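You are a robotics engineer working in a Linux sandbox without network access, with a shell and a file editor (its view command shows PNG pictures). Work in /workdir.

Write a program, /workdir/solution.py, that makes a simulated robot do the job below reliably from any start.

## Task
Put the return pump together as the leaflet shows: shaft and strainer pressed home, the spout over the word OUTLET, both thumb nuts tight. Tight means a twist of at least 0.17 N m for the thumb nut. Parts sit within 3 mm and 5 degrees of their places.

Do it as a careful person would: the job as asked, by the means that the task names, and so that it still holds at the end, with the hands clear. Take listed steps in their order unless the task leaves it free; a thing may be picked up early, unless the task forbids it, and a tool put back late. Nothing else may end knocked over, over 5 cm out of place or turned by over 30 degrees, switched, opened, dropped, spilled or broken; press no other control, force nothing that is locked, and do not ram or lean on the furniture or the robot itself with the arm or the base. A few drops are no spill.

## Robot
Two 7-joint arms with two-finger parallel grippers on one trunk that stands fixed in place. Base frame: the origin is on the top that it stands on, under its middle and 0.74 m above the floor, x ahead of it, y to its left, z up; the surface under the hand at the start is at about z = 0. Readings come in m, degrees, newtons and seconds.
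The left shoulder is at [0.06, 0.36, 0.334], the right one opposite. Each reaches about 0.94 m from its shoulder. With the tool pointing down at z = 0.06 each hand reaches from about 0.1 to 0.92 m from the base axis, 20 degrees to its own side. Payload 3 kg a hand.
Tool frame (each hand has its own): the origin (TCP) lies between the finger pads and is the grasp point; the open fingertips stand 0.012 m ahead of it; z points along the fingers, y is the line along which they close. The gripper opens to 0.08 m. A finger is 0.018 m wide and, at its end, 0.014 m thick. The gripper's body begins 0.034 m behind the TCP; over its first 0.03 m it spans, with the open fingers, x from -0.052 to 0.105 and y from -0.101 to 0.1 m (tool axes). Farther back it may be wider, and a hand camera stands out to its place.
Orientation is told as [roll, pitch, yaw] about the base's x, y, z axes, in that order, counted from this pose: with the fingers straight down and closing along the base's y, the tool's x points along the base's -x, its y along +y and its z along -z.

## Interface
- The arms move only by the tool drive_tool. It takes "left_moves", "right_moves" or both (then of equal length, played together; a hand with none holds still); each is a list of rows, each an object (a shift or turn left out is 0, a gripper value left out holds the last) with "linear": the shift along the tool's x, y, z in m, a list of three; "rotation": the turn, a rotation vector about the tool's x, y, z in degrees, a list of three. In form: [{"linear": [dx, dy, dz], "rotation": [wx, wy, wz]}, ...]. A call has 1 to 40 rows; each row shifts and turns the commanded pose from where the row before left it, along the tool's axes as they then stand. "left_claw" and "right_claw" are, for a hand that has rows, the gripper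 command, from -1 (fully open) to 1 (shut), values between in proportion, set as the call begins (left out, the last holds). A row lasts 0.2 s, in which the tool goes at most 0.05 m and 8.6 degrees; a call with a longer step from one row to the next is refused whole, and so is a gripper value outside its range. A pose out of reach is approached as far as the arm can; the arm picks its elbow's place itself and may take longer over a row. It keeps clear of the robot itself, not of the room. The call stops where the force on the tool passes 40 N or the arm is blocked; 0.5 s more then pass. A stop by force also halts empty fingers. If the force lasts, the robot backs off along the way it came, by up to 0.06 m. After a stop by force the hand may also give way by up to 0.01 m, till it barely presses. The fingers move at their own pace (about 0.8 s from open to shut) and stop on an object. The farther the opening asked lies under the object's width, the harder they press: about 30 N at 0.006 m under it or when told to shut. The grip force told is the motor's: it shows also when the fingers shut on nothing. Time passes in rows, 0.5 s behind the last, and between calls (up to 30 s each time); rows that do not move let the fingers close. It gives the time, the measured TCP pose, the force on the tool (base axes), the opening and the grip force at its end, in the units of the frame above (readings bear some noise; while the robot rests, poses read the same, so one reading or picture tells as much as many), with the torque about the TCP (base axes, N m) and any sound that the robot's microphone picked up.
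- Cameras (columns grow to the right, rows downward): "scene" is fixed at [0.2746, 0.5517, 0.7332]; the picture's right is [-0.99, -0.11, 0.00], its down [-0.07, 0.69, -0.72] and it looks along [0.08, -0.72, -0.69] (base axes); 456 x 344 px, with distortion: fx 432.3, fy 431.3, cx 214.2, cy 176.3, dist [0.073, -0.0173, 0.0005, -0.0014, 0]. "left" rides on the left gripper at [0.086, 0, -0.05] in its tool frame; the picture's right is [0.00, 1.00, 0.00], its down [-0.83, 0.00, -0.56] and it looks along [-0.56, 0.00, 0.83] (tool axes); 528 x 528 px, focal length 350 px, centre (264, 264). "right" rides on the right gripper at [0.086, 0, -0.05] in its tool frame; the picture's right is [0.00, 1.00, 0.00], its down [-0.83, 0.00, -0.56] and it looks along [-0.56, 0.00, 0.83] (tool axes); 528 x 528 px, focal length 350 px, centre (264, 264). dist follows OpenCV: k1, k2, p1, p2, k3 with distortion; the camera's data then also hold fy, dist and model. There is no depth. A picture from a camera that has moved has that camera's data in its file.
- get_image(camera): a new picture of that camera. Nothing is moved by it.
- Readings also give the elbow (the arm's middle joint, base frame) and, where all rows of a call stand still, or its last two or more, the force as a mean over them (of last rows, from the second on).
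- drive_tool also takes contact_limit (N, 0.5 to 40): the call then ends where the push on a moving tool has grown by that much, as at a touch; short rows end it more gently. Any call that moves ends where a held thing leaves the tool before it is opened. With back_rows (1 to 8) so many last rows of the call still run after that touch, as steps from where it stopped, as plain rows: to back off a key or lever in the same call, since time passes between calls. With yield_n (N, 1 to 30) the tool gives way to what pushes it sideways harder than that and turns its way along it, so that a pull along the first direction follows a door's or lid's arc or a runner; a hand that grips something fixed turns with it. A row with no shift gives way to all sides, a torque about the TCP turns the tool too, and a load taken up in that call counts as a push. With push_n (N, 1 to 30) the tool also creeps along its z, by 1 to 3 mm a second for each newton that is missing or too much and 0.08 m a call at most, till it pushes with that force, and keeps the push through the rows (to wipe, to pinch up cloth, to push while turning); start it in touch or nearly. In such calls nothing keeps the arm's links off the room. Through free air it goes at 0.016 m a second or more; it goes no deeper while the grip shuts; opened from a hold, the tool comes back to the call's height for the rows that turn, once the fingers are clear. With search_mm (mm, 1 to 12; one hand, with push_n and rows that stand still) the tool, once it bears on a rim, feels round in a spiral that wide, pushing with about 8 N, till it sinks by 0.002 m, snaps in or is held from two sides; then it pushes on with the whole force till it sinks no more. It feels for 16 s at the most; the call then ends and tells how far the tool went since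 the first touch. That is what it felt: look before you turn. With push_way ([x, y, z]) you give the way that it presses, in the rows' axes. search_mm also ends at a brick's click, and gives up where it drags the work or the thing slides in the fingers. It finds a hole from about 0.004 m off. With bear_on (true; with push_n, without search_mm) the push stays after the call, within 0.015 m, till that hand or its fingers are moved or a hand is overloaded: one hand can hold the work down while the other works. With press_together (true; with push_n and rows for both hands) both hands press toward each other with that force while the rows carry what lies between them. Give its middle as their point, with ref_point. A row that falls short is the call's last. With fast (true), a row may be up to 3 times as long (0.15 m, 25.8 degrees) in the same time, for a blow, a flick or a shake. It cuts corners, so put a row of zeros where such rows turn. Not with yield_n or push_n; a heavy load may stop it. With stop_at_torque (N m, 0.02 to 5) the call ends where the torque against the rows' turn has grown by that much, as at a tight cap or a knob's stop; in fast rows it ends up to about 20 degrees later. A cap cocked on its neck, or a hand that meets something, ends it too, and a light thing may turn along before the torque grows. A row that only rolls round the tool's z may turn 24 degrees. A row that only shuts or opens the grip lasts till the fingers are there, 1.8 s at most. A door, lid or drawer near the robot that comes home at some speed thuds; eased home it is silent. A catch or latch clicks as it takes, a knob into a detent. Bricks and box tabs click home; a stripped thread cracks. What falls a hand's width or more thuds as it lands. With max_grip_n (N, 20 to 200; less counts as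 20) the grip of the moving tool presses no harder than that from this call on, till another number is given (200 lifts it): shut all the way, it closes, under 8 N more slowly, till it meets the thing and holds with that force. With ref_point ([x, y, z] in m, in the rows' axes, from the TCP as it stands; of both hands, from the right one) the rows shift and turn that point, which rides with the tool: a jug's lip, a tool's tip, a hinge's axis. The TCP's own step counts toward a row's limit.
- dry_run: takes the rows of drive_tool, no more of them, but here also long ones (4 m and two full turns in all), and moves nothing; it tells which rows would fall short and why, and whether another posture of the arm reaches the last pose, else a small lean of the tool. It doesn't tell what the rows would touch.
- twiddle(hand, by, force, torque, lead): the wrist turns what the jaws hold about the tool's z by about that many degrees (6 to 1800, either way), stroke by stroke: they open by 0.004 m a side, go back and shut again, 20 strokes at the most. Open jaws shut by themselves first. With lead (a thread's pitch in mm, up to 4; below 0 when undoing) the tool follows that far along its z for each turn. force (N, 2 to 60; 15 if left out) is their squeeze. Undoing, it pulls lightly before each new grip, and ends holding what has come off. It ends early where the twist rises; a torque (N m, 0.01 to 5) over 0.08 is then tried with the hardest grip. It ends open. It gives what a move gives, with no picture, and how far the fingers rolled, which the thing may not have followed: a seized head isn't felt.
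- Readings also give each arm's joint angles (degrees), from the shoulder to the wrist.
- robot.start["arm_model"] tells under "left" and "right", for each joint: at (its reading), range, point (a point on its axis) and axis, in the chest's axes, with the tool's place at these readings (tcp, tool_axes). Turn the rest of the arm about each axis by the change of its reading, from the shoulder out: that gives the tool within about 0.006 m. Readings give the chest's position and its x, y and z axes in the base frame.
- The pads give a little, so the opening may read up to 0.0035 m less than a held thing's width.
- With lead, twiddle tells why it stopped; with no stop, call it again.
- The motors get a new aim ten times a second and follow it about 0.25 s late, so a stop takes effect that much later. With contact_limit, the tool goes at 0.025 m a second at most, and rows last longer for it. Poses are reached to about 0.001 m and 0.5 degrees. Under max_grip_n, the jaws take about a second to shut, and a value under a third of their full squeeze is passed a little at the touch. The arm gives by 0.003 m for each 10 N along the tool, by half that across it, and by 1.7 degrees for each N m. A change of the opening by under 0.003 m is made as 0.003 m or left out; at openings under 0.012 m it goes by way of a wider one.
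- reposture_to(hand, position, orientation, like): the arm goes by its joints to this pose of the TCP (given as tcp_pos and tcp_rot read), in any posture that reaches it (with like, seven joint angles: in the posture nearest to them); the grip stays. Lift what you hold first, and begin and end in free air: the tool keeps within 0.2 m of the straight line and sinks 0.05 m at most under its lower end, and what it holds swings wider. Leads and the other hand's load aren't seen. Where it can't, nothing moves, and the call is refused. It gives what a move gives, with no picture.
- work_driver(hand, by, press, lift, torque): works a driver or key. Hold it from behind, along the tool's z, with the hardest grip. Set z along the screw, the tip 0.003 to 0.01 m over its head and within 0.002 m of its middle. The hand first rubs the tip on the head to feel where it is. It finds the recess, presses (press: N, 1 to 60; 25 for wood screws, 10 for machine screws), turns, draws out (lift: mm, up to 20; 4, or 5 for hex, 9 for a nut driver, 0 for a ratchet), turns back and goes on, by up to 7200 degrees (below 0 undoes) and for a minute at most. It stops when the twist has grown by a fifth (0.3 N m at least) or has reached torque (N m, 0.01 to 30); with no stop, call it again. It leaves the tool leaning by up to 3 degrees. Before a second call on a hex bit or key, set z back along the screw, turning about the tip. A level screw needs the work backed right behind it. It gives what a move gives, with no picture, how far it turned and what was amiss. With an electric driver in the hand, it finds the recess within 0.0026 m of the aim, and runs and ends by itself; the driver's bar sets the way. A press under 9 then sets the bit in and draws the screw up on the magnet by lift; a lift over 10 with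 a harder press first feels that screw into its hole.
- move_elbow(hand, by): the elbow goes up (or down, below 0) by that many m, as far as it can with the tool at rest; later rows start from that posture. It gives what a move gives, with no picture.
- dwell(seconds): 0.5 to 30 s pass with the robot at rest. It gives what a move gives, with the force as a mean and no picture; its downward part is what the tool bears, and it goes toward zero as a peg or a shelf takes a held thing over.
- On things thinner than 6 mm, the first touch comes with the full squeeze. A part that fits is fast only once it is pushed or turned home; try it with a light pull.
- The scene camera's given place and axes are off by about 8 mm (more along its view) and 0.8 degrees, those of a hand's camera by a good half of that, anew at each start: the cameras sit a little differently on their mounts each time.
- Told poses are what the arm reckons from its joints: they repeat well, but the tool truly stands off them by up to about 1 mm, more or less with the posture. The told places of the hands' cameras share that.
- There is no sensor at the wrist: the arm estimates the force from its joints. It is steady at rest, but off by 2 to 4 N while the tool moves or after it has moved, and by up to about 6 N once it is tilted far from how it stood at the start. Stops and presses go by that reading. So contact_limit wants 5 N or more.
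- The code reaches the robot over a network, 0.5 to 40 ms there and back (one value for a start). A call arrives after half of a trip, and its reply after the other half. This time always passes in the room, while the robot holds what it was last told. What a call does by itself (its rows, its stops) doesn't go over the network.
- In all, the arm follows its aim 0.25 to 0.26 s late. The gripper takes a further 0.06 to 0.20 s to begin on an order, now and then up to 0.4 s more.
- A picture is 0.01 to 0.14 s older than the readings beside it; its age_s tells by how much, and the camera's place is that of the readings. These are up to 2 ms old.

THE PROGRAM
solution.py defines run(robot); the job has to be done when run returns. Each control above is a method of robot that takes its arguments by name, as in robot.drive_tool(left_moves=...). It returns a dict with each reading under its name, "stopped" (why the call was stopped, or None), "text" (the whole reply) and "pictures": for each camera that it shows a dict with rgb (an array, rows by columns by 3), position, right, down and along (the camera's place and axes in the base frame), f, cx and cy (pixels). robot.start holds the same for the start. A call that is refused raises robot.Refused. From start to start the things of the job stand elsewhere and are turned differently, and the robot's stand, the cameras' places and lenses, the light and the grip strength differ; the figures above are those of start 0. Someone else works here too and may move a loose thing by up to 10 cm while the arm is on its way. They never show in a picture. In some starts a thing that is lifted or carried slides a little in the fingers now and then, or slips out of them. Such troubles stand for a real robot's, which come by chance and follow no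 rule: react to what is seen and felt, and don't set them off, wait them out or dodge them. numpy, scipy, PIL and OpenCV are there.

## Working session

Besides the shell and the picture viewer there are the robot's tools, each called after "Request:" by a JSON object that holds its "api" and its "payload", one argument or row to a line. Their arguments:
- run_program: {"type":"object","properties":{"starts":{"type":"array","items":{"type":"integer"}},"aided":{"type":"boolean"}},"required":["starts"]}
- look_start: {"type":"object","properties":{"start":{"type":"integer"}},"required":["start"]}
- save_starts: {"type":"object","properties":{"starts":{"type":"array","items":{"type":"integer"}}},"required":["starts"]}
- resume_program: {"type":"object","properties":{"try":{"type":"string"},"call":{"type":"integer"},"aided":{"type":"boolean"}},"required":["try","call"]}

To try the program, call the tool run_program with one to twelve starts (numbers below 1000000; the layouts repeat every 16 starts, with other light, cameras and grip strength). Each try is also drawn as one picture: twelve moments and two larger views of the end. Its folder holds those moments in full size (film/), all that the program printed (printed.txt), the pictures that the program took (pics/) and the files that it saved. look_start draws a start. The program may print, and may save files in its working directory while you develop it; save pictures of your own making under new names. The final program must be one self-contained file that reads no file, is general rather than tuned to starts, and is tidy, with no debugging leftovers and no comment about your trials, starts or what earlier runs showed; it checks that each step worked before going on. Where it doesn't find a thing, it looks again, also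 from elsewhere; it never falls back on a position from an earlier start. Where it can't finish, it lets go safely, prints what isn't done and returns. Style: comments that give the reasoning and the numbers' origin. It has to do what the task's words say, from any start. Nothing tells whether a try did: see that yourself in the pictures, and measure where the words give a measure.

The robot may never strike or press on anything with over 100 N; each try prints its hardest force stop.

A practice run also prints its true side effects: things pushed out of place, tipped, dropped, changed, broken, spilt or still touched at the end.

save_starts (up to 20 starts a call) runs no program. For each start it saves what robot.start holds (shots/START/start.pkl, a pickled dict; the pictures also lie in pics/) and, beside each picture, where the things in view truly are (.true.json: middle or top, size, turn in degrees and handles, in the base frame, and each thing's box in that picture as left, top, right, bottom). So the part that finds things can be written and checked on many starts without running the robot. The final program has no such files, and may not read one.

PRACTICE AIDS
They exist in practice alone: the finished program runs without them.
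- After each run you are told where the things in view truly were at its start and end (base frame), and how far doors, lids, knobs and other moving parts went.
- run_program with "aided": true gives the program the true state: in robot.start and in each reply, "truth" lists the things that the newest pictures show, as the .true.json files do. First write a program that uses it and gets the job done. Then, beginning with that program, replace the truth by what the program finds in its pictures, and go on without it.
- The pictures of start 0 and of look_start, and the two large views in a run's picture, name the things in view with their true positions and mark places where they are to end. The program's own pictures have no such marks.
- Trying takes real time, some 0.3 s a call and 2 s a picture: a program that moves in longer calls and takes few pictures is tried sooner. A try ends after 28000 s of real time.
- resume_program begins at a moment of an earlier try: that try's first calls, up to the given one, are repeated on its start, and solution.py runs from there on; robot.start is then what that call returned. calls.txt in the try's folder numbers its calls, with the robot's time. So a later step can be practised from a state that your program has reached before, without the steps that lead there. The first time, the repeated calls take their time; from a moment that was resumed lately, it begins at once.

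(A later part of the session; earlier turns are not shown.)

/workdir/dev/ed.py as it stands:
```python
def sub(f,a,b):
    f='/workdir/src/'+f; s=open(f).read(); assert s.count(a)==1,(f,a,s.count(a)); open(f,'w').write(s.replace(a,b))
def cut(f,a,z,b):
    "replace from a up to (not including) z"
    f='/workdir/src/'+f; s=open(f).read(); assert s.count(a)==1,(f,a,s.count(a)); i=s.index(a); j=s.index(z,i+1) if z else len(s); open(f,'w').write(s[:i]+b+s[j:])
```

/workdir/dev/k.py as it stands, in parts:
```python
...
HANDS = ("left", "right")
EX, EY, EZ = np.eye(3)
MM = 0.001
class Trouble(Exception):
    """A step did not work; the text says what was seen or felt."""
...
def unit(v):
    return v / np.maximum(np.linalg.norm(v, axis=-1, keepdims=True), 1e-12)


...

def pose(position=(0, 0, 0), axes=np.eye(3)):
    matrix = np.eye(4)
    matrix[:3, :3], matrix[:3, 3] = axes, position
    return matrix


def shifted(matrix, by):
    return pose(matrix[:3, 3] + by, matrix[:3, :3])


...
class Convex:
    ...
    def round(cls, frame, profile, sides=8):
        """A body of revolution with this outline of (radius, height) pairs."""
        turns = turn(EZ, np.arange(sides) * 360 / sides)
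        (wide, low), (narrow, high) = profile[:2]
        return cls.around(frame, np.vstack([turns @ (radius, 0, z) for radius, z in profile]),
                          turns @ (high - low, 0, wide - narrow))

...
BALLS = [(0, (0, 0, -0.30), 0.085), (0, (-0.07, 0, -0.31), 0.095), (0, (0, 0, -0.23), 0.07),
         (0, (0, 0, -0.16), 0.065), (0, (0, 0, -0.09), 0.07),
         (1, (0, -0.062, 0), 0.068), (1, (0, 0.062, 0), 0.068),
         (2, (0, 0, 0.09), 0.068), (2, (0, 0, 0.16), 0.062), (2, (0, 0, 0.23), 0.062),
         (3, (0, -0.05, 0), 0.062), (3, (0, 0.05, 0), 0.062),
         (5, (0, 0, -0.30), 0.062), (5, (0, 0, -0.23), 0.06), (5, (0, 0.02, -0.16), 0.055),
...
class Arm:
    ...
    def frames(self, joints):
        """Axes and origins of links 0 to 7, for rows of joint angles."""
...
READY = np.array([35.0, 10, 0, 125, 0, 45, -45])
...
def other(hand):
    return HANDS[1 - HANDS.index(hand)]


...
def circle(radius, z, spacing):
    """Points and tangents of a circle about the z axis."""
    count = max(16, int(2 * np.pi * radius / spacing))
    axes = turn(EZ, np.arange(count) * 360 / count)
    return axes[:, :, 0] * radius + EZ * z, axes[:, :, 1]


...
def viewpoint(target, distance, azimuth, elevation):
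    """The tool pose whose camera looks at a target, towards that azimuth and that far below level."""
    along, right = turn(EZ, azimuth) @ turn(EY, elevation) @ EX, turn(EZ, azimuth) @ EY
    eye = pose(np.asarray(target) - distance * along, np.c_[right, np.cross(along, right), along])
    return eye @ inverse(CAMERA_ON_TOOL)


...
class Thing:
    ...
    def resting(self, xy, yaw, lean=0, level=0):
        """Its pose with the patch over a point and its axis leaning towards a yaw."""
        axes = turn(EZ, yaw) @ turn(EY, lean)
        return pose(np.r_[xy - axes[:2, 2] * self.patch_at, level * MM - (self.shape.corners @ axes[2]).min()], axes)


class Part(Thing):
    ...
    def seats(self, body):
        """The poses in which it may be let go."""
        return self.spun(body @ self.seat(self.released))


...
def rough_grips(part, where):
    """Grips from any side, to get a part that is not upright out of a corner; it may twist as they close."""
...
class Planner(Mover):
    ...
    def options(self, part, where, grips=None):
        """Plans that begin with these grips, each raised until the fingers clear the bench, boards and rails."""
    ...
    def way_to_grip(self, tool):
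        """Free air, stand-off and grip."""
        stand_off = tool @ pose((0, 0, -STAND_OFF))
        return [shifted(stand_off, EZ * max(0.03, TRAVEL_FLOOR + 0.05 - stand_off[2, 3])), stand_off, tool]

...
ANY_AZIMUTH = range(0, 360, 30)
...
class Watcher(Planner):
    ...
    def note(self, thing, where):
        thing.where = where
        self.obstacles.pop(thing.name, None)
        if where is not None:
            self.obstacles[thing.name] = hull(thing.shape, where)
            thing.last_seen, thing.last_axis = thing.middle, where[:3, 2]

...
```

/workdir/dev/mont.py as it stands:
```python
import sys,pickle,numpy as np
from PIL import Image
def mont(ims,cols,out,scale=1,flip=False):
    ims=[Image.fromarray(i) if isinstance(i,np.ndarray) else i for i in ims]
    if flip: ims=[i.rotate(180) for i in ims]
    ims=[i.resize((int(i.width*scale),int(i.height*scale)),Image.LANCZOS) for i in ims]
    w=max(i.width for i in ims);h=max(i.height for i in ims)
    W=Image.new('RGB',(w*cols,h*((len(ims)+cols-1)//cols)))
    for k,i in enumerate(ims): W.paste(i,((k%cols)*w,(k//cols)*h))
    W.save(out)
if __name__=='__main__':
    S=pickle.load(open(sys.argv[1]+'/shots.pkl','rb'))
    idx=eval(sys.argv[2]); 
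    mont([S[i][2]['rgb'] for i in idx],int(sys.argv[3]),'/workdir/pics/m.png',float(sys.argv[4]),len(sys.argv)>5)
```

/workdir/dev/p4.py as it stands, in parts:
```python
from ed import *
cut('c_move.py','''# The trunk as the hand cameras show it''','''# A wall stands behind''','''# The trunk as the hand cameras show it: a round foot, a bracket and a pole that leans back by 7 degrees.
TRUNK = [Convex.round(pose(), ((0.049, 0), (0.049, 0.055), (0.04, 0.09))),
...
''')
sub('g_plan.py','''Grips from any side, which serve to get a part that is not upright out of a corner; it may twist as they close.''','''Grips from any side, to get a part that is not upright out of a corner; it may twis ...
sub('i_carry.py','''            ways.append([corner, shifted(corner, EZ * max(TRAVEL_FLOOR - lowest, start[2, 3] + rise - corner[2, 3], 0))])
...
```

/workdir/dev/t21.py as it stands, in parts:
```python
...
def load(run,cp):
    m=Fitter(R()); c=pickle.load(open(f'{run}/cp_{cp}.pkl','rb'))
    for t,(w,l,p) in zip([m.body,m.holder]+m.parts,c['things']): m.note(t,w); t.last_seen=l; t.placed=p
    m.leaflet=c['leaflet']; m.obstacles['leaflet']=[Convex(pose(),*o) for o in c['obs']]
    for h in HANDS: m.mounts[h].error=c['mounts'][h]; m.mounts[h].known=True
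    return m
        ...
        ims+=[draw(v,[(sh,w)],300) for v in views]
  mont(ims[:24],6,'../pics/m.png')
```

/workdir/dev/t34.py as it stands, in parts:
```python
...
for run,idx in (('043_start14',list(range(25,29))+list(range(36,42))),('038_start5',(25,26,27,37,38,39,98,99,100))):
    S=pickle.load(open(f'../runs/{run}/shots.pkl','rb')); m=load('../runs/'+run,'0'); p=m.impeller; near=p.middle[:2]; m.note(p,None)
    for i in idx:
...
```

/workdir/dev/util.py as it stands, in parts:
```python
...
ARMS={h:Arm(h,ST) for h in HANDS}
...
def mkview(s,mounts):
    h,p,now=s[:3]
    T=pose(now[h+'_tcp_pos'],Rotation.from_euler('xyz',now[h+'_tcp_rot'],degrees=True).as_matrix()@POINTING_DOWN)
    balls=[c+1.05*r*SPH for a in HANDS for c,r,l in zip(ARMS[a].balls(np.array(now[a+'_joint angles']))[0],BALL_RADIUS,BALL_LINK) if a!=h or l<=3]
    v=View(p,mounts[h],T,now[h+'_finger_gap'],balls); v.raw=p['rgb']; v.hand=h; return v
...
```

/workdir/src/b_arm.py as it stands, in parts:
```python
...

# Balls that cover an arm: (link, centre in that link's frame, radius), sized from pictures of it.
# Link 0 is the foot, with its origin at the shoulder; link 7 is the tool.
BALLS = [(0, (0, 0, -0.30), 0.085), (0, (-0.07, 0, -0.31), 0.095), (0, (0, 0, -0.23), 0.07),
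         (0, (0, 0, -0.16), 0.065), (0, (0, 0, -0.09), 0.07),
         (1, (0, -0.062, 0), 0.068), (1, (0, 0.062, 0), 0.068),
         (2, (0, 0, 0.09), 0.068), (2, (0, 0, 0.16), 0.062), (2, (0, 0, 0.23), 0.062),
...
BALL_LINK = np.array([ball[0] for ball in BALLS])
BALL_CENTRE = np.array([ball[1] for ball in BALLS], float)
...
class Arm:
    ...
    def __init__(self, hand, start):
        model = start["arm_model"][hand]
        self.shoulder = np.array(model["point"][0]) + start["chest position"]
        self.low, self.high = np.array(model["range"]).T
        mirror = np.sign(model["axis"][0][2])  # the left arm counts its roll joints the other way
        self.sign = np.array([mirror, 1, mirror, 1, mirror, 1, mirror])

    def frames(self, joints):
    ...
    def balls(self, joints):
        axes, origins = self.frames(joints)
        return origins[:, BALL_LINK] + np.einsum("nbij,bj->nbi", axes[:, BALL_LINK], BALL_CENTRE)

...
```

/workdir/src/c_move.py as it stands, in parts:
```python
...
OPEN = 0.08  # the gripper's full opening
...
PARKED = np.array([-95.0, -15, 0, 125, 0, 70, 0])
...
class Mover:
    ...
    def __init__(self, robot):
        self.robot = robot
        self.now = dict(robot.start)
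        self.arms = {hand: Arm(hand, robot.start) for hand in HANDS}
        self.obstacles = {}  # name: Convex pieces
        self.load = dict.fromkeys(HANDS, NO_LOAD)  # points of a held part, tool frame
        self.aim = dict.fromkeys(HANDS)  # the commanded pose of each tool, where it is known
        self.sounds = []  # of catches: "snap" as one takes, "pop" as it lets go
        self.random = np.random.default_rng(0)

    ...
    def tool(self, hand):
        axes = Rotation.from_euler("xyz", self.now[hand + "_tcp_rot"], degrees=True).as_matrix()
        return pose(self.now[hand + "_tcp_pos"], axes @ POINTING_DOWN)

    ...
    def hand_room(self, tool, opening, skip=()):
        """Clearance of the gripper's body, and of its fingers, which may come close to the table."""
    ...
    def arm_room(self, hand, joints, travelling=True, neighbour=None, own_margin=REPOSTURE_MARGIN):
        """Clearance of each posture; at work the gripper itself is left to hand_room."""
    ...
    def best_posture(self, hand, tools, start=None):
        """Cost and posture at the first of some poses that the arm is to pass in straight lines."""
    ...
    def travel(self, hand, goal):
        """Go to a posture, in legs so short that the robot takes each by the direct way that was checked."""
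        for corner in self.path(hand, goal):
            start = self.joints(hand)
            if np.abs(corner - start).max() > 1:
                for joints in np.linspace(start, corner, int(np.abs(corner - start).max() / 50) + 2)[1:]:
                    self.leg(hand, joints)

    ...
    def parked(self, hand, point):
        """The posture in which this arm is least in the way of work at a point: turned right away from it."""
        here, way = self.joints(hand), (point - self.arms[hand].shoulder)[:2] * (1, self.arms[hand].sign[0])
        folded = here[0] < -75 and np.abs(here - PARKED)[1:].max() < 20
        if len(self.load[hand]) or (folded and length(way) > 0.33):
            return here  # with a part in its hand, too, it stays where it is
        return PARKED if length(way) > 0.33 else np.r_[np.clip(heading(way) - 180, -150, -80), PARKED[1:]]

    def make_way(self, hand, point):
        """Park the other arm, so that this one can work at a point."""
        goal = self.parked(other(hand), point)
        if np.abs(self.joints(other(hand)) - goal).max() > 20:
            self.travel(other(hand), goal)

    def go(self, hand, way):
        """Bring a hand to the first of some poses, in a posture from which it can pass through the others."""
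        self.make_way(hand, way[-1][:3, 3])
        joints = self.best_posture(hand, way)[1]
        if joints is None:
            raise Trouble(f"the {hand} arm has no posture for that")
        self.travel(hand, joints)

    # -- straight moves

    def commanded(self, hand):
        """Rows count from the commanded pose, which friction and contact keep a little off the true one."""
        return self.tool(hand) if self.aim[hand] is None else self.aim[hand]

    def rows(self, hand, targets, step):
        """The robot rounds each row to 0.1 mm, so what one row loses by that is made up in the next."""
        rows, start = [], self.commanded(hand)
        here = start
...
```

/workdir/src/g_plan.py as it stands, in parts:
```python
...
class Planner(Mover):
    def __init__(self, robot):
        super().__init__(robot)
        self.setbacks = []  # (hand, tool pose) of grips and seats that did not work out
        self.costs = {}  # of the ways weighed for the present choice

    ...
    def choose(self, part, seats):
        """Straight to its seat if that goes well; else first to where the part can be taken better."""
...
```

View /workdir/runs/054_start0/film.png

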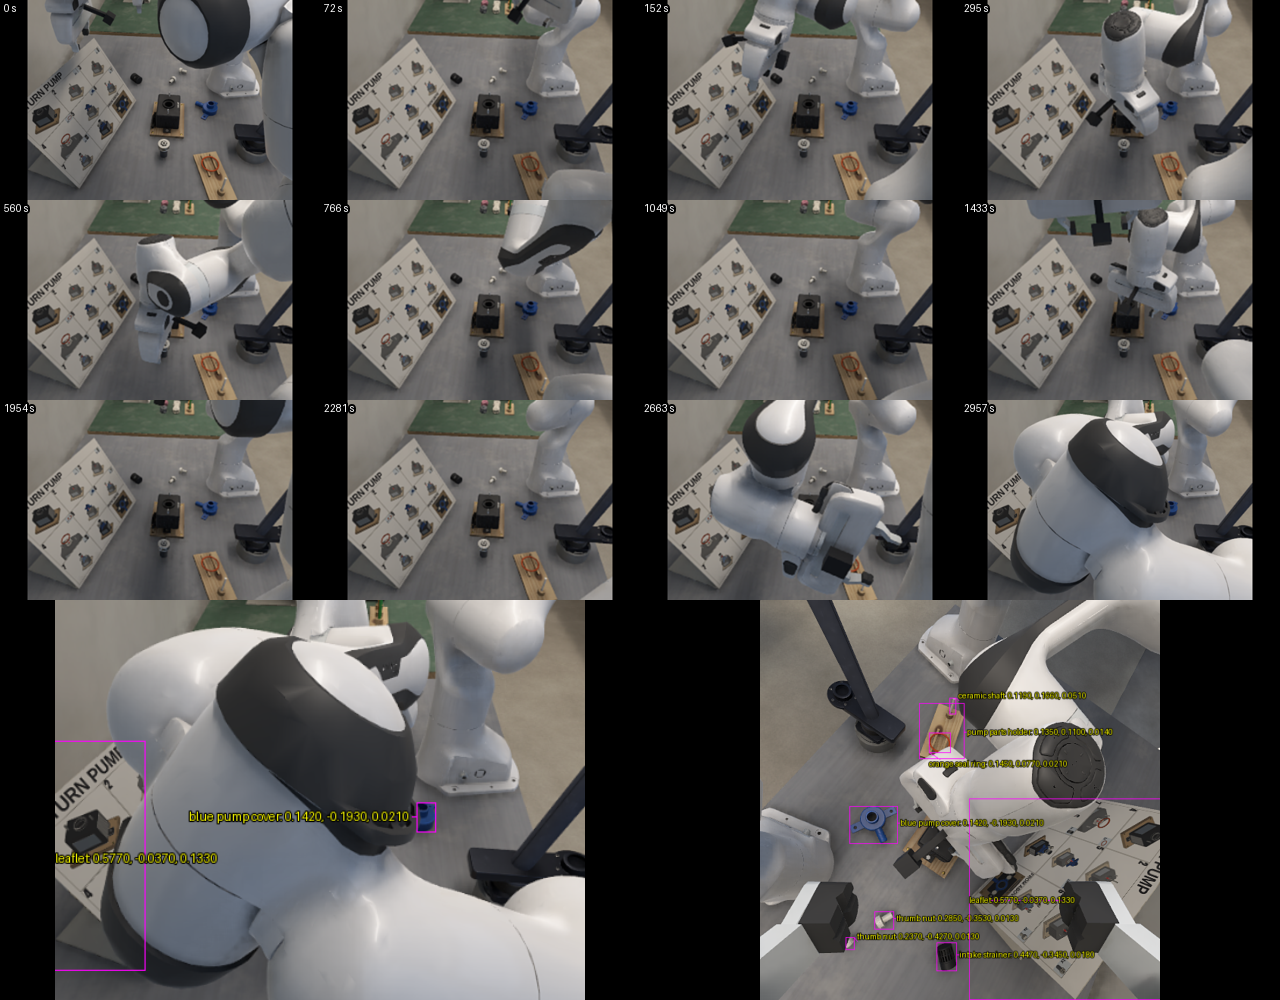

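```bash
cd /workdir/dev; cat > t46.py <<'E'
from util import *
from t21 import *
best=[]
for run in ('053_start19','053_start20','053_start21','053_start23'):
    S=pickle.load(open(f'../runs/{run}/shots.pkl','rb'))
    for s in S:
        h,p,now=s[:3]; o=other(h); q=np.array(now[o+'_joint angles']); ax,org=ARMS[o].frames(q)
        c=org[0,5]+ax[0,5]@(0,0,-0.06); d=c-p['position']; z=d@p['along']
        if z>0.2 and abs(d@p['right'])/z<0.6 and abs(d@p['down'])/z<0.6: best.append((o,abs(unit(d)@ax[0,5][:,1]),run,s))
ims=[]
for o in HANDS:
    for _,_,run,s in sorted([b for b in best if b[0]==o],key=lambda b:b[1])[:3]:
        h,p,now=s[:3]; im=p['rgb'].copy(); ax,org=ARMS[o].frames(np.array(now[o+'_joint angles']))
        for sgn,col in ((1,(255,0,0)),(-1,(0,200,0))):
            for l,c,r in BALLS:
                if l==5 and c[1]>0.03:
                    d=org[0,5]+ax[0,5]@(np.array(c)*(1,sgn,1))-p['position']; z=d@p['along']
                    cv2.circle(im,(int(p['cx']+p['f']*(d@p['right'])/z),int(p['cy']+p['f']*(d@p['down'])/z)),int(p['f']*r/z),col,2)
        cv2.putText(im,o+' arm',(10,30),0,1,(255,255,0),2); ims.append(cv2.resize(im,(400,400)))
print(len(ims)); mont(ims,3,'../pics/m.png')
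E
python t46.py; sed -n 252,300p ../runs/053_start20/log.txt | grep "TROUBLE\|PLAN\|TRAVELFAIL" | cut -c1-200
```

```text
6
513 824 TROUBLE second thumb nut the left arm did not arrive: None ['mount', 'carry', 'go', 'travel', 'travel', 'leg', 'leg', 'leg', 'leg', 'leg', 'leg']
518 828   TRAVELFAIL left the left hand did not arrive: out of reach goal [ 73.  56.   0.  57. -18. 124. -19.] L [ 46.9  83.6  79.4  46.1 -73.3 143.9  -3.5] R [-131.4  -15.1   -4.4  125.1   -1.1   70.
518 828 TROUBLE second thumb nut the left hand did not arrive: out of reach ['mount', 'carry', 'go', 'travel', 'travel', 'leg', 'leg', 'leg', 'leg', 'leg', 'leg', 'glide']
522 829   TRAVELFAIL left the left hand did not arrive: out of reach goal [ 73.  56.   0.  57. -18. 124. -19.] L [ 46.9  83.6  79.4  46.1 -73.3 143.9  -3.5] R [-131.4  -15.1   -4.4  125.1   -1.1   70.
522 829 TROUBLE second thumb nut the left hand did not arrive: out of reach ['mount', 'carry', 'go', 'travel', 'travel', 'leg', 'leg', 'leg', 'leg', 'leg', 'leg', 'glide']
540 855 PLAN second thumb nut [ 436.8 -185.4   10.9] (np.float64(1.9), 'left', 'tilt', 60, 'camera up', 'w', 25, '', '', array([ 288.7, -165.6,   99.8]))
565 882   TRAVELFAIL left the left arm did not arrive: None goal [ 73.  56.   0.  57. -18. 124. -19.] L [ 45.9  75.5  64.8  51.7 -60.4 142.1   1.9] R [-131.2  -15.1   -4.6  125.1   -1.2   70.     0.8]
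565 882 TROUBLE second thumb nut the left arm did not arrive: None ['mount', 'carry', 'go', 'travel', 'travel', 'leg', 'leg', 'leg', 'leg', 'leg', 'leg']
577 893   TRAVELFAIL left the left arm did not arrive: None goal [ 73.  56.   0.  57. -18. 124. -19.] L [ 46.5  74.4  62.1  51.7 -58.3 141.3   1.4] R [-131.2  -15.1   -4.7  125.1   -1.2   70.     0.8]
577 893 TROUBLE second thumb nut the left arm did not arrive: None ['mount', 'carry', 'go', 'travel', 'travel', 'leg', 'leg', 'leg', 'leg', 'leg', 'leg']
```

View /workdir/pics/m.png

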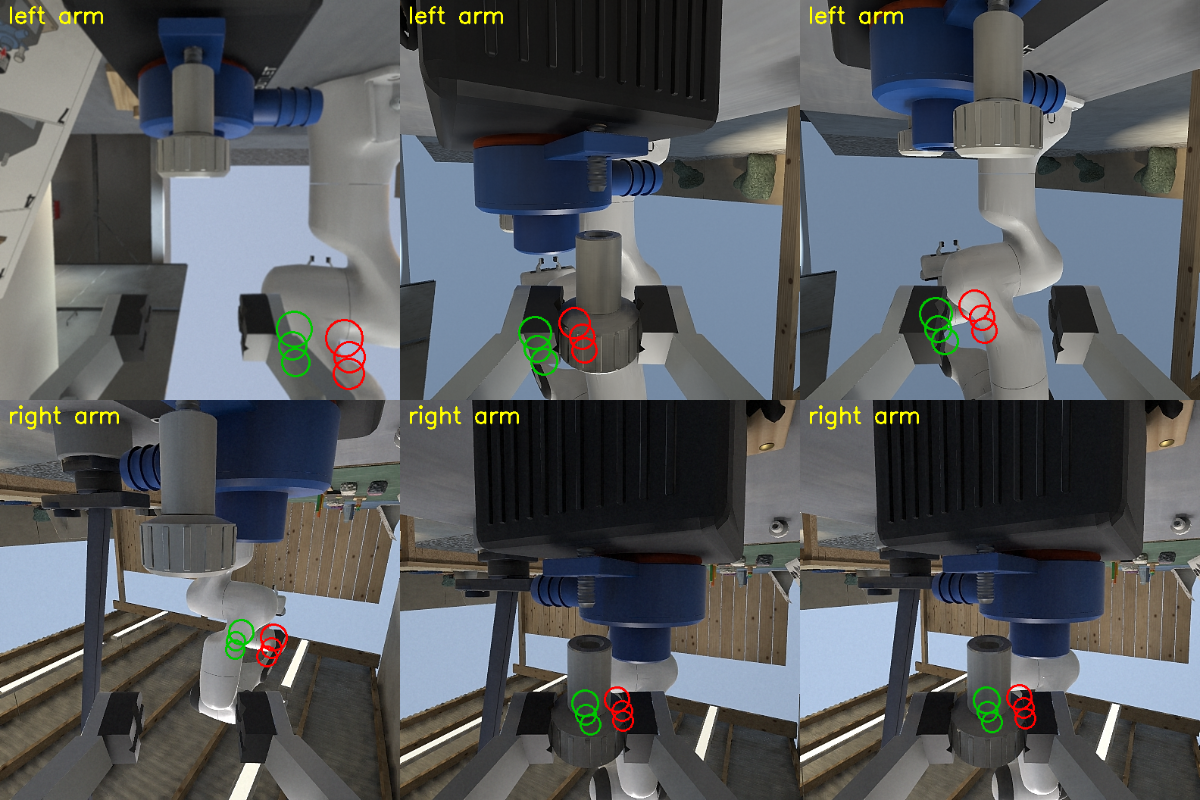

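```bash
cd /workdir/dev; cat ed.py
python - <<'E'
from util import *
print({h:ARMS[h].sign for h in HANDS})
E
grep -n "INSPECT\|suspect\|TROUBLE\|spot\|PLAN" ../runs/053_start24/log.txt | sed -n 1,30p | cut -c1-220
```

```text
def sub(f,a,b):
    f='/workdir/src/'+f; s=open(f).read(); assert s.count(a)==1,(f,a,s.count(a)); open(f,'w').write(s.replace(a,b))
def cut(f,a,z,b):
    "replace from a up to (not including) z"
    f='/workdir/src/'+f; s=open(f).read(); assert s.count(a)==1,(f,a,s.count(a)); i=s.index(a); j=s.index(z,i+1) if z else len(s); open(f,'w').write(s[:i]+b+s[j:])
{'left': array([-1.,  1., -1.,  1., -1.,  1., -1.]), 'right': array([1., 1., 1., 1., 1., 1., 1.])}
2:90 125   spot shaft est [160.3 290.6  50.1] tilt 0.0 | true-est [0.7 0.4 0.9] tilt 0 z [0.01, 0.092]
4:90 125   spot seal ring est [183.5 200.5  19.7] tilt 0.0 | true-est [1.5 0.5 1.3] tilt 0 z [0.019, 0.023]
5:90 125   spot cover est [ 338.8 -435.8   21. ] tilt 0.0 | true-est [ 2.2 -0.2 -0. ] tilt 0 z [0.0, 0.042]
6:90 125   spot impeller est [ 71.  195.9  32.6] tilt 0.0 | true-est [1.  0.1 0.4] tilt 0 z [0.0, 0.066]
7:90 125   spot strainer est [ 336.8 -128.6   17.8] tilt 92.7 | true-est [ 1.2 -0.4  0.2] tilt 90 z [0.0, 0.036]
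8:90 125   spot first thumb nut est [ 354.2 -190.1   10.8] tilt 79.2 | true-est [0.8 3.1 2.2] tilt 90 z [0.0, 0.025]
9:90 125   spot second thumb nut est [ 157.5 -215.1   12.6] tilt 93.1 | true-est [0.5 0.1 0.4] tilt 90 z [0.0, 0.025]
11:90 125 PLAN shaft [160.3 290.6  50.1] (np.float64(3.7), 'right', 'tilt', 45, 'camera down', 'w', 6, '', '', array([288.6, -20.6,  29. ]))
34:140 229 PLAN impeller [ 71.  195.9  32.6] (np.float64(2.1), 'right', 'tilt', 15, 'camera down', 'w', 38, '', '', array([288.6, -20.6,  42.3]))
37:150 241   spot impeller False
39:156 250   suspect est [ -0.3 229.   17.1] tilt 82.0 | true-est [ 2.3 -0.  -1.1] tilt 82 z [-0.014, 0.046] shot 25
40:156 250   INSPECT impeller 0.0 est [ -0.3 229.   17.1] tilt 82.0 | true-est [ 2.3 -0.  -1.1] tilt 82 z [-0.014, 0.046] shot 25
41:156 250   suspect est [ 27.3 243.   17.1] tilt 82.0 | true-est [-25.3 -14.   -1.1] tilt 82 z [-0.014, 0.046] shot 25
43:161 261   INSPECT impeller 0.25 est [ 27.4 243.5  17.1] tilt 82.0 | true-est [-25.4 -14.5  -1.1] tilt 82 z [-0.014, 0.046] shot 26
45:165 266   suspect est [  1.6 228.9  17.1] tilt 82.0 | true-est [ 0.4  0.1 -1.1] tilt 82 z [-0.014, 0.046] shot 27
46:165 266   INSPECT impeller 0.0 est [  1.6 228.9  17.1] tilt 82.0 | true-est [ 0.4  0.1 -1.1] tilt 82 z [-0.014, 0.046] shot 27
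47:165 266   suspect est [189.4 188.5  32.5] tilt 0.0 | true-est [-187.4   40.5  -16.5] tilt 82 z [-0.014, 0.046] shot 27
49:173 277   INSPECT impeller 0.26 est [191.9 185.7  32.4] tilt 26.8 | true-est [-189.9   43.3  -16.4] tilt 82 z [-0.014, 0.046] shot 29
50:173 277   suspect est [186.9 182.8  17.1] tilt 82.0 | true-est [-184.9   46.2   -1.1] tilt 82 z [-0.014, 0.046] shot 29
52:179 284   INSPECT impeller 0.34 est [190.6 184.5  17.2] tilt 69.1 | true-est [-188.6   44.5   -1.2] tilt 82 z [-0.014, 0.046] shot 31
54:186 297   suspect est [141.  267.9  17.1] tilt 82.0 | true-est [-139.   -38.9   -1.1] tilt 82 z [-0.014, 0.046] shot 32
56:198 317   INSPECT impeller 0.16 est [142.5 268.2  17.1] tilt 81.8 | true-est [-140.5  -39.2   -1.1] tilt 82 z [-0.014, 0.046] shot 34
58:206 332   suspect est [243.4  38.8  17.1] tilt 82.0 | true-est [-241.4  190.2   -1.1] tilt 82 z [-0.014, 0.046] shot 35
61:219 357   INSPECT impeller 0.0 est [243.3  36.8  17. ] tilt 83.5 | true-est [-241.3  192.2   -1. ] tilt 82 z [-0.014, 0.046] shot 37
62:219 357   suspect est [335.5  32.   17.1] tilt 82.0 | true-est [-333.5  197.    -1.1] tilt 82 z [-0.014, 0.046] shot 37
64:228 367   INSPECT impeller 0.0 est [334.5  31.6  17.1] tilt 82.0 | true-est [-332.5  197.4   -1.1] tilt 82 z [-0.014, 0.046] shot 39
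66:238 386   suspect est [280.7  -4.2 116. ] tilt 0.0 | true-est [-278.7  233.2 -100. ] tilt 82 z [-0.014, 0.046] shot 40
68:245 398   INSPECT impeller 0.0 est [280.1  -3.8 116. ] tilt 0.0 | true-est [-278.1  232.8 -100. ] tilt 82 z [-0.014, 0.046] shot 42
69:245 398   suspect est [146.4 248.1  17.1] tilt 82.0 | true-est [-144.4  -19.1   -1.1] tilt 82 z [-0.014, 0.046] shot 42
71:261 426   INSPECT impeller 0.21 est [145.5 253.   16.3] tilt 81.6 | true-est [-143.5  -24.    -0.3] tilt 82 z [-0.014, 0.046] shot 44
```

```bash
cd /workdir; cat src/f_parts.py
```

```text
# ------------------------------------------------------------------ the things of the job
# Sizes are in mm, measured in close pictures from several sides. A part's z axis points up once it
# is fitted, and its origin is the middle of its lower end. The word OUTLET is on the body's -y side.
DECK, COLLAR_TOP, STUD_TOP, STUD_X = 83.5, 90.0, 101.5, 46.0
BODY = Shape(Block(WOOD, (175.5, 123.2), 0, 10.4), Block(BLACK, (107.2, 77.1), 10.4, DECK),
             Block(BLACK, (114.4, 77.1), 10.4, 80.3), Block(BLACK, (107.2, 82.5), 10.4, 80.3),
             Cylinder(BLACK, 47.1, 80, COLLAR_TOP),
             *[Cylinder(WHITE, 5.9, 80, STUD_TOP, (side * STUD_X, 0, 0)) for side in (1, -1)],
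             marks=[(47.1, (0, 0, COLLAR_TOP)), (41.2, (0, 0, COLLAR_TOP)), (27, (0, 0, DECK))])
# The board that the shaft stands on, in a socket, and the ring lies on, across two rails.
HOLDER = Shape(Block(WOOD, (169.4, 79.4), 0, 9.9), Cylinder(WOOD, 20, 9, 28.5, (-57.7, 0, 0)),
               *[Block(WOOD, (75, 5), 9, 18.9, (35, side * 15, 0)) for side in (1, -1)])
SHAFT_ON_HOLDER, RING_ON_HOLDER = pose((-0.0577, 0, 0.0099)), pose((0.035, 0, 0.0189))
# The leaflet is an A3 sheet that leans back on a prop; its front is on the -y side.
LEAFLET = Shape(Block(PAPER, (420, 1), 0, 298, (0, -96, 0), turn(EX, -27.5)))
LEAFLET_CORNERS = np.array([(x, y, z) for x in (-0.21, 0.21) for y, z in ((-0.097, 0), (0.045, 0.267), (0.1, 0))])

SHAFT = Shape(Cylinder(WHITE, 6, 0, 82))
SHAFT_END = Shape(Cylinder(WHITE, 6, 81.5, 82))  # lit from above, a standing shaft is bright only here
IMPELLER = Shape(Cylinder(BLACK, 25.2, 0, 43.6), Cylinder(WHITE, 37.6, 43.6, 46), Cylinder(WHITE, 38, 60.6, 62),
                 Cylinder(WHITE, 12.5, 46, 65), marks=[(22, (0, 0, 62)), (6.7, (0, 0, 65))],
                 ends=[Cylinder(SHADED, 34, 46, 60.6)])
RING = Shape(Torus(ORANGE, 52.2, 4.25, 2.1))
COVER = Shape(Cylinder(BLUE, 57.5, 0, 22), Cylinder(BLUE, 55, 20, 23.3), Cylinder(BLUE, 28.8, 20, 40),
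              Cylinder(BLUE, 26.6, 20, 41.7), Block(BLUE, (113.5, 19.7), 0.2, 4.7),
              Cylinder(BLUE, 18, 20, 60.8, (0, 0, 10.8), turn(EX, 90)),
              marks=[(7.3, (STUD_X, 0, 4.7)), (7.3, (-STUD_X, 0, 4.7)), (21.7, (0, 0, 41.7))])
NUT = Shape(Cylinder(WHITE, 13.8, 0, 25), Cylinder(WHITE, 24.85, 24, 34.75), Cylinder(WHITE, 21.8, 25, 36.25),
            marks=[(21.8, (0, 0, 36.25))],
            ends=[Cylinder(SHADED, 13.8, -0.05, 0), Cylinder(BLACK, 7.1, -0.1, 0),
                  Cylinder(SHADED, 24.85, 23.95, 24), Cylinder(SHADED, 21.8, 36.25, 36.3)])
STRAINER = Shape(Cylinder(BLACK, 35.5, 0, 43.4))


def hull(shape, where):
    return [Convex.around(where @ solid.frame, solid.corners) for solid in shape.solids]


class Thing:
    """Something to be found on the bench.

    patch: the tone that gives it away, where on its axis that is, and how thick and long it looks (mm).
    rests: the ways it can rest, each as its axis's angle from the vertical and the level under it (mm).
    """

    def __init__(self, name, shape, patch, rests=((0, 0),), is_round=False):
        self.name, self.shape, self.rests, self.is_round = name, shape, rests, is_round
        self.tone, (self.patch_at, self.thickness, self.extent) = patch[0], np.array(patch[1:]) * MM
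        self.where, self.last_seen, self.last_axis = None, None, EZ

    @property
    def middle(self):
        return apply(self.where, self.shape.middle)

    @property
    def corners(self):
        return apply(self.where, self.shape.corners)

    def resting(self, xy, yaw, lean=0, level=0):
        """Its pose with the patch over a point and its axis leaning towards a yaw."""
        axes = turn(EZ, yaw) @ turn(EY, lean)
        return pose(np.r_[xy - axes[:2, 2] * self.patch_at, level * MM - (self.shape.corners @ axes[2]).min()], axes)


class Part(Thing):
    """A part of the pump.

    grip: how far up its axis the fingers take it, and how wide it is there (mm).
    levels: the height of its lower end where it first meets the pump, is plainly in, is let go, and ends (mm).
    """

    def __init__(self, name, shape, patch, rests, grip, levels, x=0.0):
        super().__init__(name, shape, patch, rests, is_round=shape is not COVER)
        self.grip_at, self.width = np.array(grip) * MM
        self.meets, self.entered, self.released, self.seated = np.array(levels) * MM
        self.x, self.hull = x * MM, Convex.around(pose(), shape.corners)
        self.skin = np.vstack([apply(solid.frame, solid.corners * (1, 1, 0) + EZ * z)
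                               for solid in shape.on_its_side.solids
                               for z in np.linspace(solid.corners[0, 2], solid.corners[-1, 2], 15)])
        self.snaps = shape in (SHAFT, STRAINER)
        self.placed = self.has_fallen = False

    def seat(self, level):
        """Its pose in the body's frame, with its lower end at a level."""
        return pose((self.x, 0, level))

    def spun(self, where):
        """The poses that are as good as this one: a round part may be turned about its axis."""
        return [where @ pose(axes=turn(EZ, spin)) for spin in range(0, 360 if self.is_round else 1, 30)]

    def seats(self, body):
        """The poses in which it may be let go."""
        return self.spun(body @ self.seat(self.released))


def pump_parts():
    """The parts in the leaflet's order. A nut lies level on its head's rim, or sags onto its shank."""
    nut = NUT, (WHITE, 24, 26, 30), ((90, 0), (77, 0), (180, 0), (0, 0)), (30, 25), (102.8, 101.0, 99, 92.9)
    return [Part("shaft", SHAFT, (WHITE, 41, 6, 82), ((90, 0), (90, 10), (0, 0)), (78, 6), (43.5, 39, 29.5, 29.5)),
            Part("impeller", IMPELLER, (WHITE, 58, 38, 38), ((0, 0), (82, 0)), (62, 38), (111.5, 108.5, 42.8, 42.3)),
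            Part("seal ring", RING, (ORANGE, 2, 5, 57), ((0, 19), (0, 0)), (2.1, 4.5), (113, 113, 113, 83.9)),
            Part("cover", COVER, (BLUE, 20, 58, 58), ((0, 0),), (38, 28.8), (STUD_TOP, 91, 88, 88)),
            Part("first thumb nut", *nut, x=-STUD_X), Part("second thumb nut", *nut, x=STUD_X),
            Part("strainer", STRAINER, (BLACK, 21.7, 36, 40), ((90, 0), (0, 0)), (32, 35.5), (129.7, 125, 116, 116))]


def end_for_end(shape, where):
    """The pose of a plain cylinder that looks the same, with its ends exchanged."""
    return where @ pose(2 * shape.middle, turn(EX, 180))


def slots_last(where, views):
    """The strainer's pose with the smooth sleeve at its origin and the slotted half beyond."""
    poses, stripes = (where, end_for_end(STRAINER, where)), np.zeros(2)
    for view, (k, candidate) in itertools.product(views, enumerate(poses)):
        eye = apply(inverse(candidate), view.eye[:3, 3]) - STRAINER.middle
        arc = turn(EZ, heading(eye) + np.arange(-40, 41, 5)) @ EX * STRAINER.solids[0].radius
        pixels = view.project(apply(candidate, arc[:, None] + np.arange(32, 39)[:, None] * EZ * MM))
        if view.sample(view.free(), pixels).min() > 0:
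            shade = view.sample(view.log, pixels).mean((1, 2))
            stripes[k] += np.abs(np.diff(shade, 2)).mean() * length(eye[:2]) / length(eye) ** 3
    return poses[stripes.argmax()]


def level_axes(where):
    """Upright axes whose x points the way that a pose leans."""
    return turn(EZ, heading(where[:3, 2] if abs(where[2, 2]) < 0.9 else where[:3, 0]))


def clearest(views, masks, point, count):
    """The nearest of the views that show a point, and their masks."""
    shown = [(view, mask) for view, mask in zip(views, masks) if view.sample(mask, view.project(point[None])) > 0]
    shown.sort(key=lambda pair: length(pair[0].eye[:3, 3] - point))
    return [view for view, _ in shown[:count]], [mask for _, mask in shown[:count]]


def rated_fit(shape, where, views, spread, blockers=(), axes=np.eye(3)):
    """Fit a shape from a good guess; gives its pose and how plainly it shows there, up to 1."""
    reach = np.clip(max(spread[:3]) / max(view.pixel_size(where[:3, 3]) for view in views), 4, 12)
    where, support = fit(shape, where, views, spread, blockers, (reach, reach * 0.7, 4, 3, 2), axes)
    masks = [view.free(blockers, length(where[:3, 3] - view.eye[:3, 3])) for view in views]
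    contrast, shown = match(shape, where, views, masks, np.zeros((1, 3)))
    return where, np.sqrt(max(contrast[0], 0) * support * min(1, shown[0] / 0.6))


def plainest(fits):
    """The best of some (pose, score) pairs."""
    return max(fits, key=lambda pair: pair[1])


def settle(thing, shape, where, views, blockers, slack=4 * MM):
    """The same for a thing at rest, which keeps its height and can only turn in some ways."""
    lying = abs(where[2, 2]) < 0.9
    spread = [slack, slack, 0.5 * MM, 0, 3 * (lying and len(views) > 1), 8 if lying or not thing.is_round else 0]
    return rated_fit(shape, where, views, spread, blockers, level_axes(where))


def search(thing, views, low, high, blockers, by_tone=True, rests=None):
    """The poses within a rectangle at which a thing shows in some views, the plainest first."""
    shape, tone = (thing.shape, thing.tone) if by_tone else (thing.shape.by_edges(), NO_TONE)
    masks = [view.free(blockers) for view in views]
    found, places = [], {}
    for lean, level in rests or thing.rests:
        sample = thing.resting(np.zeros(2), 0, lean, level)
        height = round(apply(sample, EZ * thing.patch_at)[2], 2)
        if height not in places:
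            places[height] = spots(views, masks, low, high, tone, height, thing.thickness, thing.extent)
        for xy in places[height][:6]:
            point = np.r_[xy, height]
            near, _ = clearest(views, masks, point, 3)
            if not near:
                continue
            # Guesses are tried on pixels so large that the thing only just shows.
            pixel = max(1.4 * MM, min(thing.thickness / 4, thing.extent / 22))
            small = [view.coarse(int(np.clip(pixel / view.pixel_size(point) + 0.3, 1, 8))) for view in near]
            radius = length(apply(sample, shape.corners)[:, :2]).max()
            turns = 1 if thing.is_round and lean % 180 == 0 else int(2 * np.pi * radius / (4 * pixel))
            guesses = [thing.resting(xy, yaw, lean, level) for yaw in np.arange(turns) * 360 / turns]
            small_masks = [view.free(blockers, length(point - view.eye[:3, 3])) for view in small]
            where = best_match(shape, guesses, small, small_masks, thing.extent / (4 if by_tone else 2.5), 1.2 * pixel)
            found.append(settle(thing, shape, where, near, blockers, 3 * pixel))
    return sorted(found, key=lambda pair: -pair[1])
```

```bash
cd /workdir/dev; cp -r ../src ../keep/src_clean1; python - <<'E'
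from ed import *
sub('b_arm.py','''# Balls that cover an arm: (link, centre in that link's frame, radius), sized from pictures of it.
# Link 0 is the foot, with its origin at the shoulder; link 7 is the tool.''','''# Balls that cover the right arm: (link, centre in that link's frame, radius), sized from pictures of it
# and from how near dry_run lets the other arm come. Link 0 is the foot, with its origin at the shoulder;
# link 7 is the tool.''')
sub('b_arm.py','(1, (0, -0.062, 0), 0.068), (1, (0, 0.062, 0), 0.068),','(1, (0, -0.062, 0), 0.078), (1, (0, 0.062, 0), 0.078),')
sub('b_arm.py','''  # the left arm counts its roll joints the other way
        self.sign = np.array([mirror, 1, mirror, 1, mirror, 1, mirror])
''','''  # the left arm is the right one's mirror image
        self.sign = np.array([mirror, 1, mirror, 1, mirror, 1, mirror])
        self.centres = BALL_CENTRE * (1, mirror, 1)
''')
sub('b_arm.py','axes[:, BALL_LINK], BALL_CENTRE)','axes[:, BALL_LINK], self.centres)')
sub('g_plan.py','''        self.setbacks = []  # (hand, tool pose) of grips and seats that did not work out
''','')
sub('c_move.py','''        self.sounds = []  # of''','''        self.setbacks = []  # (hand, tool pose) of grips and seats that did not work out
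        self.sounds = []  # of''')
cut('c_move.py','        self.make_way(hand, way[-1][:3, 3])\n        joints','\n    # -- straight moves','''        try:
            self.make_way(hand, way[-1][:3, 3])
            joints = self.best_posture(hand, way)[1]
            if joints is None:
                raise Trouble(f"the {hand} arm has no posture for that")
            self.travel(hand, joints)
        except Trouble:
            self.setbacks.append((hand, way[-1]))
            raise
''')
E
sh build.sh; cat t41.py; cat > t47.py <<'E'
from t21 import *
m=load('../runs/053_start24','0'); p=m.impeller
S=pickle.load(open('../runs/053_start24/shots.pkl','rb')) if 0 else None
for h in HANDS: m.now[h+'_joint angles']=PARKED
m.note(p,None)
for pt in ((0.002,0.229,0.016),(0.0,0.12,0.016),(-0.03,0.2,0.016),(0.05,-0.2,0.016)):
  pt=np.array(pt)
  for d in (0.2,0.3,0.4):
    out=[]
    for el in (35,50,70,90):
        n=0
        for h in HANDS:
            for az in ANY_AZIMUTH:
                T=viewpoint(pt,d,az,el)
                if m.hand_room(T,OPEN)>0.02:
                    c,q=m.best_posture(h,[T])
                    n+= c<6 and m.arm_room(h,q,True,m.parked(other(h),T[:3,3]))>0.02
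        out.append(int(np.ravel(n)[0]))
    print(pt,d,out)
for yaw in range(0,360,45):
    m.note(p,p.resting(np.array((0.002,0.229)),yaw,82)); t=time.time(); b=m.choose(p,p.seats(m.body.where)); print(yaw,b and (round(b.cost,1),b.hand,b.is_relay),round(time.time()-t))
E
python t47.py
```

```text
from t21 import *
run='../runs/050_start4'
S=pickle.load(open(run+'/shots.pkl','rb')); E=pickle.load(open(run+'/events.pkl','rb'))
m=load(run,'look'); part=m.shaft; part.has_fallen=True; m.note(part,None)
m.now.update({'left_joint angles':PARKED,'right_joint angles':PARKED})
vs_=[view(m,S[21]),view(m,S[22])]
w=[e for e in E if e[2]=='refit' and e[1]==23][0][4]
m.close_views=lambda *a:vs_
sc,w,_=m.inspect(part,w,view(m,S[20]).eye[:3,3]); m.accept(part,w,vs_); print(sc,part.middle,part.where[:3,2],part.where[:3,3])
m.now.update({'left_joint angles':PARKED,'right_joint angles':PARKED})
for nm,g in (('centring',None),('rough',rough_grips(part,part.where))):
    O=m.options(part,part.where,g); print(nm,len(O))
    res=[]
    for o in O:
        way=m.way_to_grip(part.where@o.held); tools=[way[-2]]+[shifted(way[-1],EZ*r) for r in (2*MM,0.04)]
        room=min(m.hand_room(t,o.opening,[part.name]) for t in tools)
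        res.append((room,o,way))
    res.sort(key=lambda r:-r[0])
    for room,o,way in res[:14]: print(round(room*1000,1),o.hand,round(o.cost,1),round(o.width*1000),(way[-1][:3,3]*1000).round(),way[-1][:3,2].round(2),round(m.best_posture(o.hand,way,start=READY)[0],1))
from PIL import Image
Image.fromarray(np.hstack([S[k][1]['rgb'] for k in (20,21,22)])).save('../pics/m.png')
[0.002 0.229 0.016] 0.2 [1, 0, 0, 2]
[0.002 0.229 0.016] 0.3 [6, 0, 0, 1]
[0.002 0.229 0.016] 0.4 [9, 4, 0, 2]
[0.    0.12  0.016] 0.2 [2, 0, 0, 1]
[0.    0.12  0.016] 0.3 [8, 1, 0, 2]
[0.    0.12  0.016] 0.4 [12, 7, 2, 2]
[-0.03   0.2    0.016] 0.2 [1, 1, 0, 2]
[-0.03   0.2    0.016] 0.3 [7, 1, 0, 1]
[-0.03   0.2    0.016] 0.4 [9, 5, 0, 1]
[ 0.05  -0.2    0.016] 0.2 [1, 1, 0, 1]
[ 0.05  -0.2    0.016] 0.3 [5, 1, 0, 1]
[ 0.05  -0.2    0.016] 0.4 [9, 7, 0, 3]
0 None 15
45 (np.float64(7.5), 'left', True) 19
90 (np.float64(6.3), 'right', True) 12
135 (np.float64(7.7), 'right', True) 18
180 (np.float64(8.6), 'right', True) 16
225 None 16
270 None 15
315 None 14
```

```bash
cd /workdir/dev; cat > t48.py <<'E'
from t21 import *
m=load('../runs/053_start24','0'); p=m.impeller
for h in HANDS: m.now[h+'_joint angles']=PARKED
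print({k:np.round(t.middle,3) for k,t in zip(['holder','ring'],[m.holder,m.ring])},m.holder.where[:3,0].round(2))
for yaw in (0,270):
    m.note(p,p.resting(np.array((0.002,0.229)),yaw,82)); m.costs={}
    O=m.options(p,p.where)+m.options(p,p.where,rough_grips(p,p.where)); res=[]
    for o in O:
        way=m.way_to_grip(p.where@o.held); tools=[way[-2]]+[shifted(way[-1],EZ*r) for r in (2*MM,0.04)]
        room=min(m.hand_room(t,o.opening,[p.name]) for t in tools)
        if room>1.5*MM: res.append((m.best_posture(o.hand,way,start=READY)[0],room,o,way))
    res.sort(key=lambda r:r[0]+r[2].cost); print(yaw,len(O),len(res),sum(np.isfinite(r[0]) for r in res))
    for c,room,o,way in res[:6]: print('  ',round(c,1),round(room*1000,1),o.hand,round(o.cost,1),round(o.width*1000),(way[-1][:3,3]*1000).round(),way[-1][:3,2].round(2),way[-1][:3,1].round(2))
E
python t48.py
```

```text
{'holder': array([0.175, 0.234, 0.014]), 'ring': array([0.183, 0.2  , 0.02 ])} [ 0.25 -0.97 -0.  ]
0 1372 208 0
   inf 4.2 left 1.8 25 [-46. 229.  15.] [ 0.42  0.   -0.91] [0. 1. 0.]
   inf 4.2 right 1.8 25 [-46. 229.  15.] [ 0.42  0.   -0.91] [0. 1. 0.]
   inf 4.2 left 3.8 45 [-46. 239.  15.] [ 0.42  0.   -0.91] [0. 1. 0.]
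   inf 4.2 right 3.8 45 [-46. 239.  15.] [ 0.42  0.   -0.91] [0. 1. 0.]
   inf 4.2 left 3.8 45 [-46. 219.  15.] [ 0.42  0.   -0.91] [0. 1. 0.]
   inf 4.2 right 3.8 45 [-46. 219.  15.] [ 0.42  0.   -0.91] [0. 1. 0.]
270 1372 92 0
   inf 4.4 left 0.8 38 [  2. 225.  21.] [ 0.    0.79 -0.62] [ 1. -0.  0.]
   inf 4.4 right 0.8 38 [  2. 225.  21.] [ 0.    0.79 -0.62] [ 1. -0.  0.]
   inf 14.2 left 0.1 38 [  2. 225.  21.] [-0.    0.37 -0.93] [-1.  0.  0.]
   inf 14.2 right 0.1 38 [  2. 225.  21.] [-0.    0.37 -0.93] [-1.  0.  0.]
   inf 5.5 left 2.4 38 [  2. 232.  20.] [ 0.    0.77 -0.64] [ 1. -0.  0.]
   inf 5.5 right 2.4 38 [  2. 232.  20.] [ 0.    0.77 -0.64] [ 1. -0.  0.]
```

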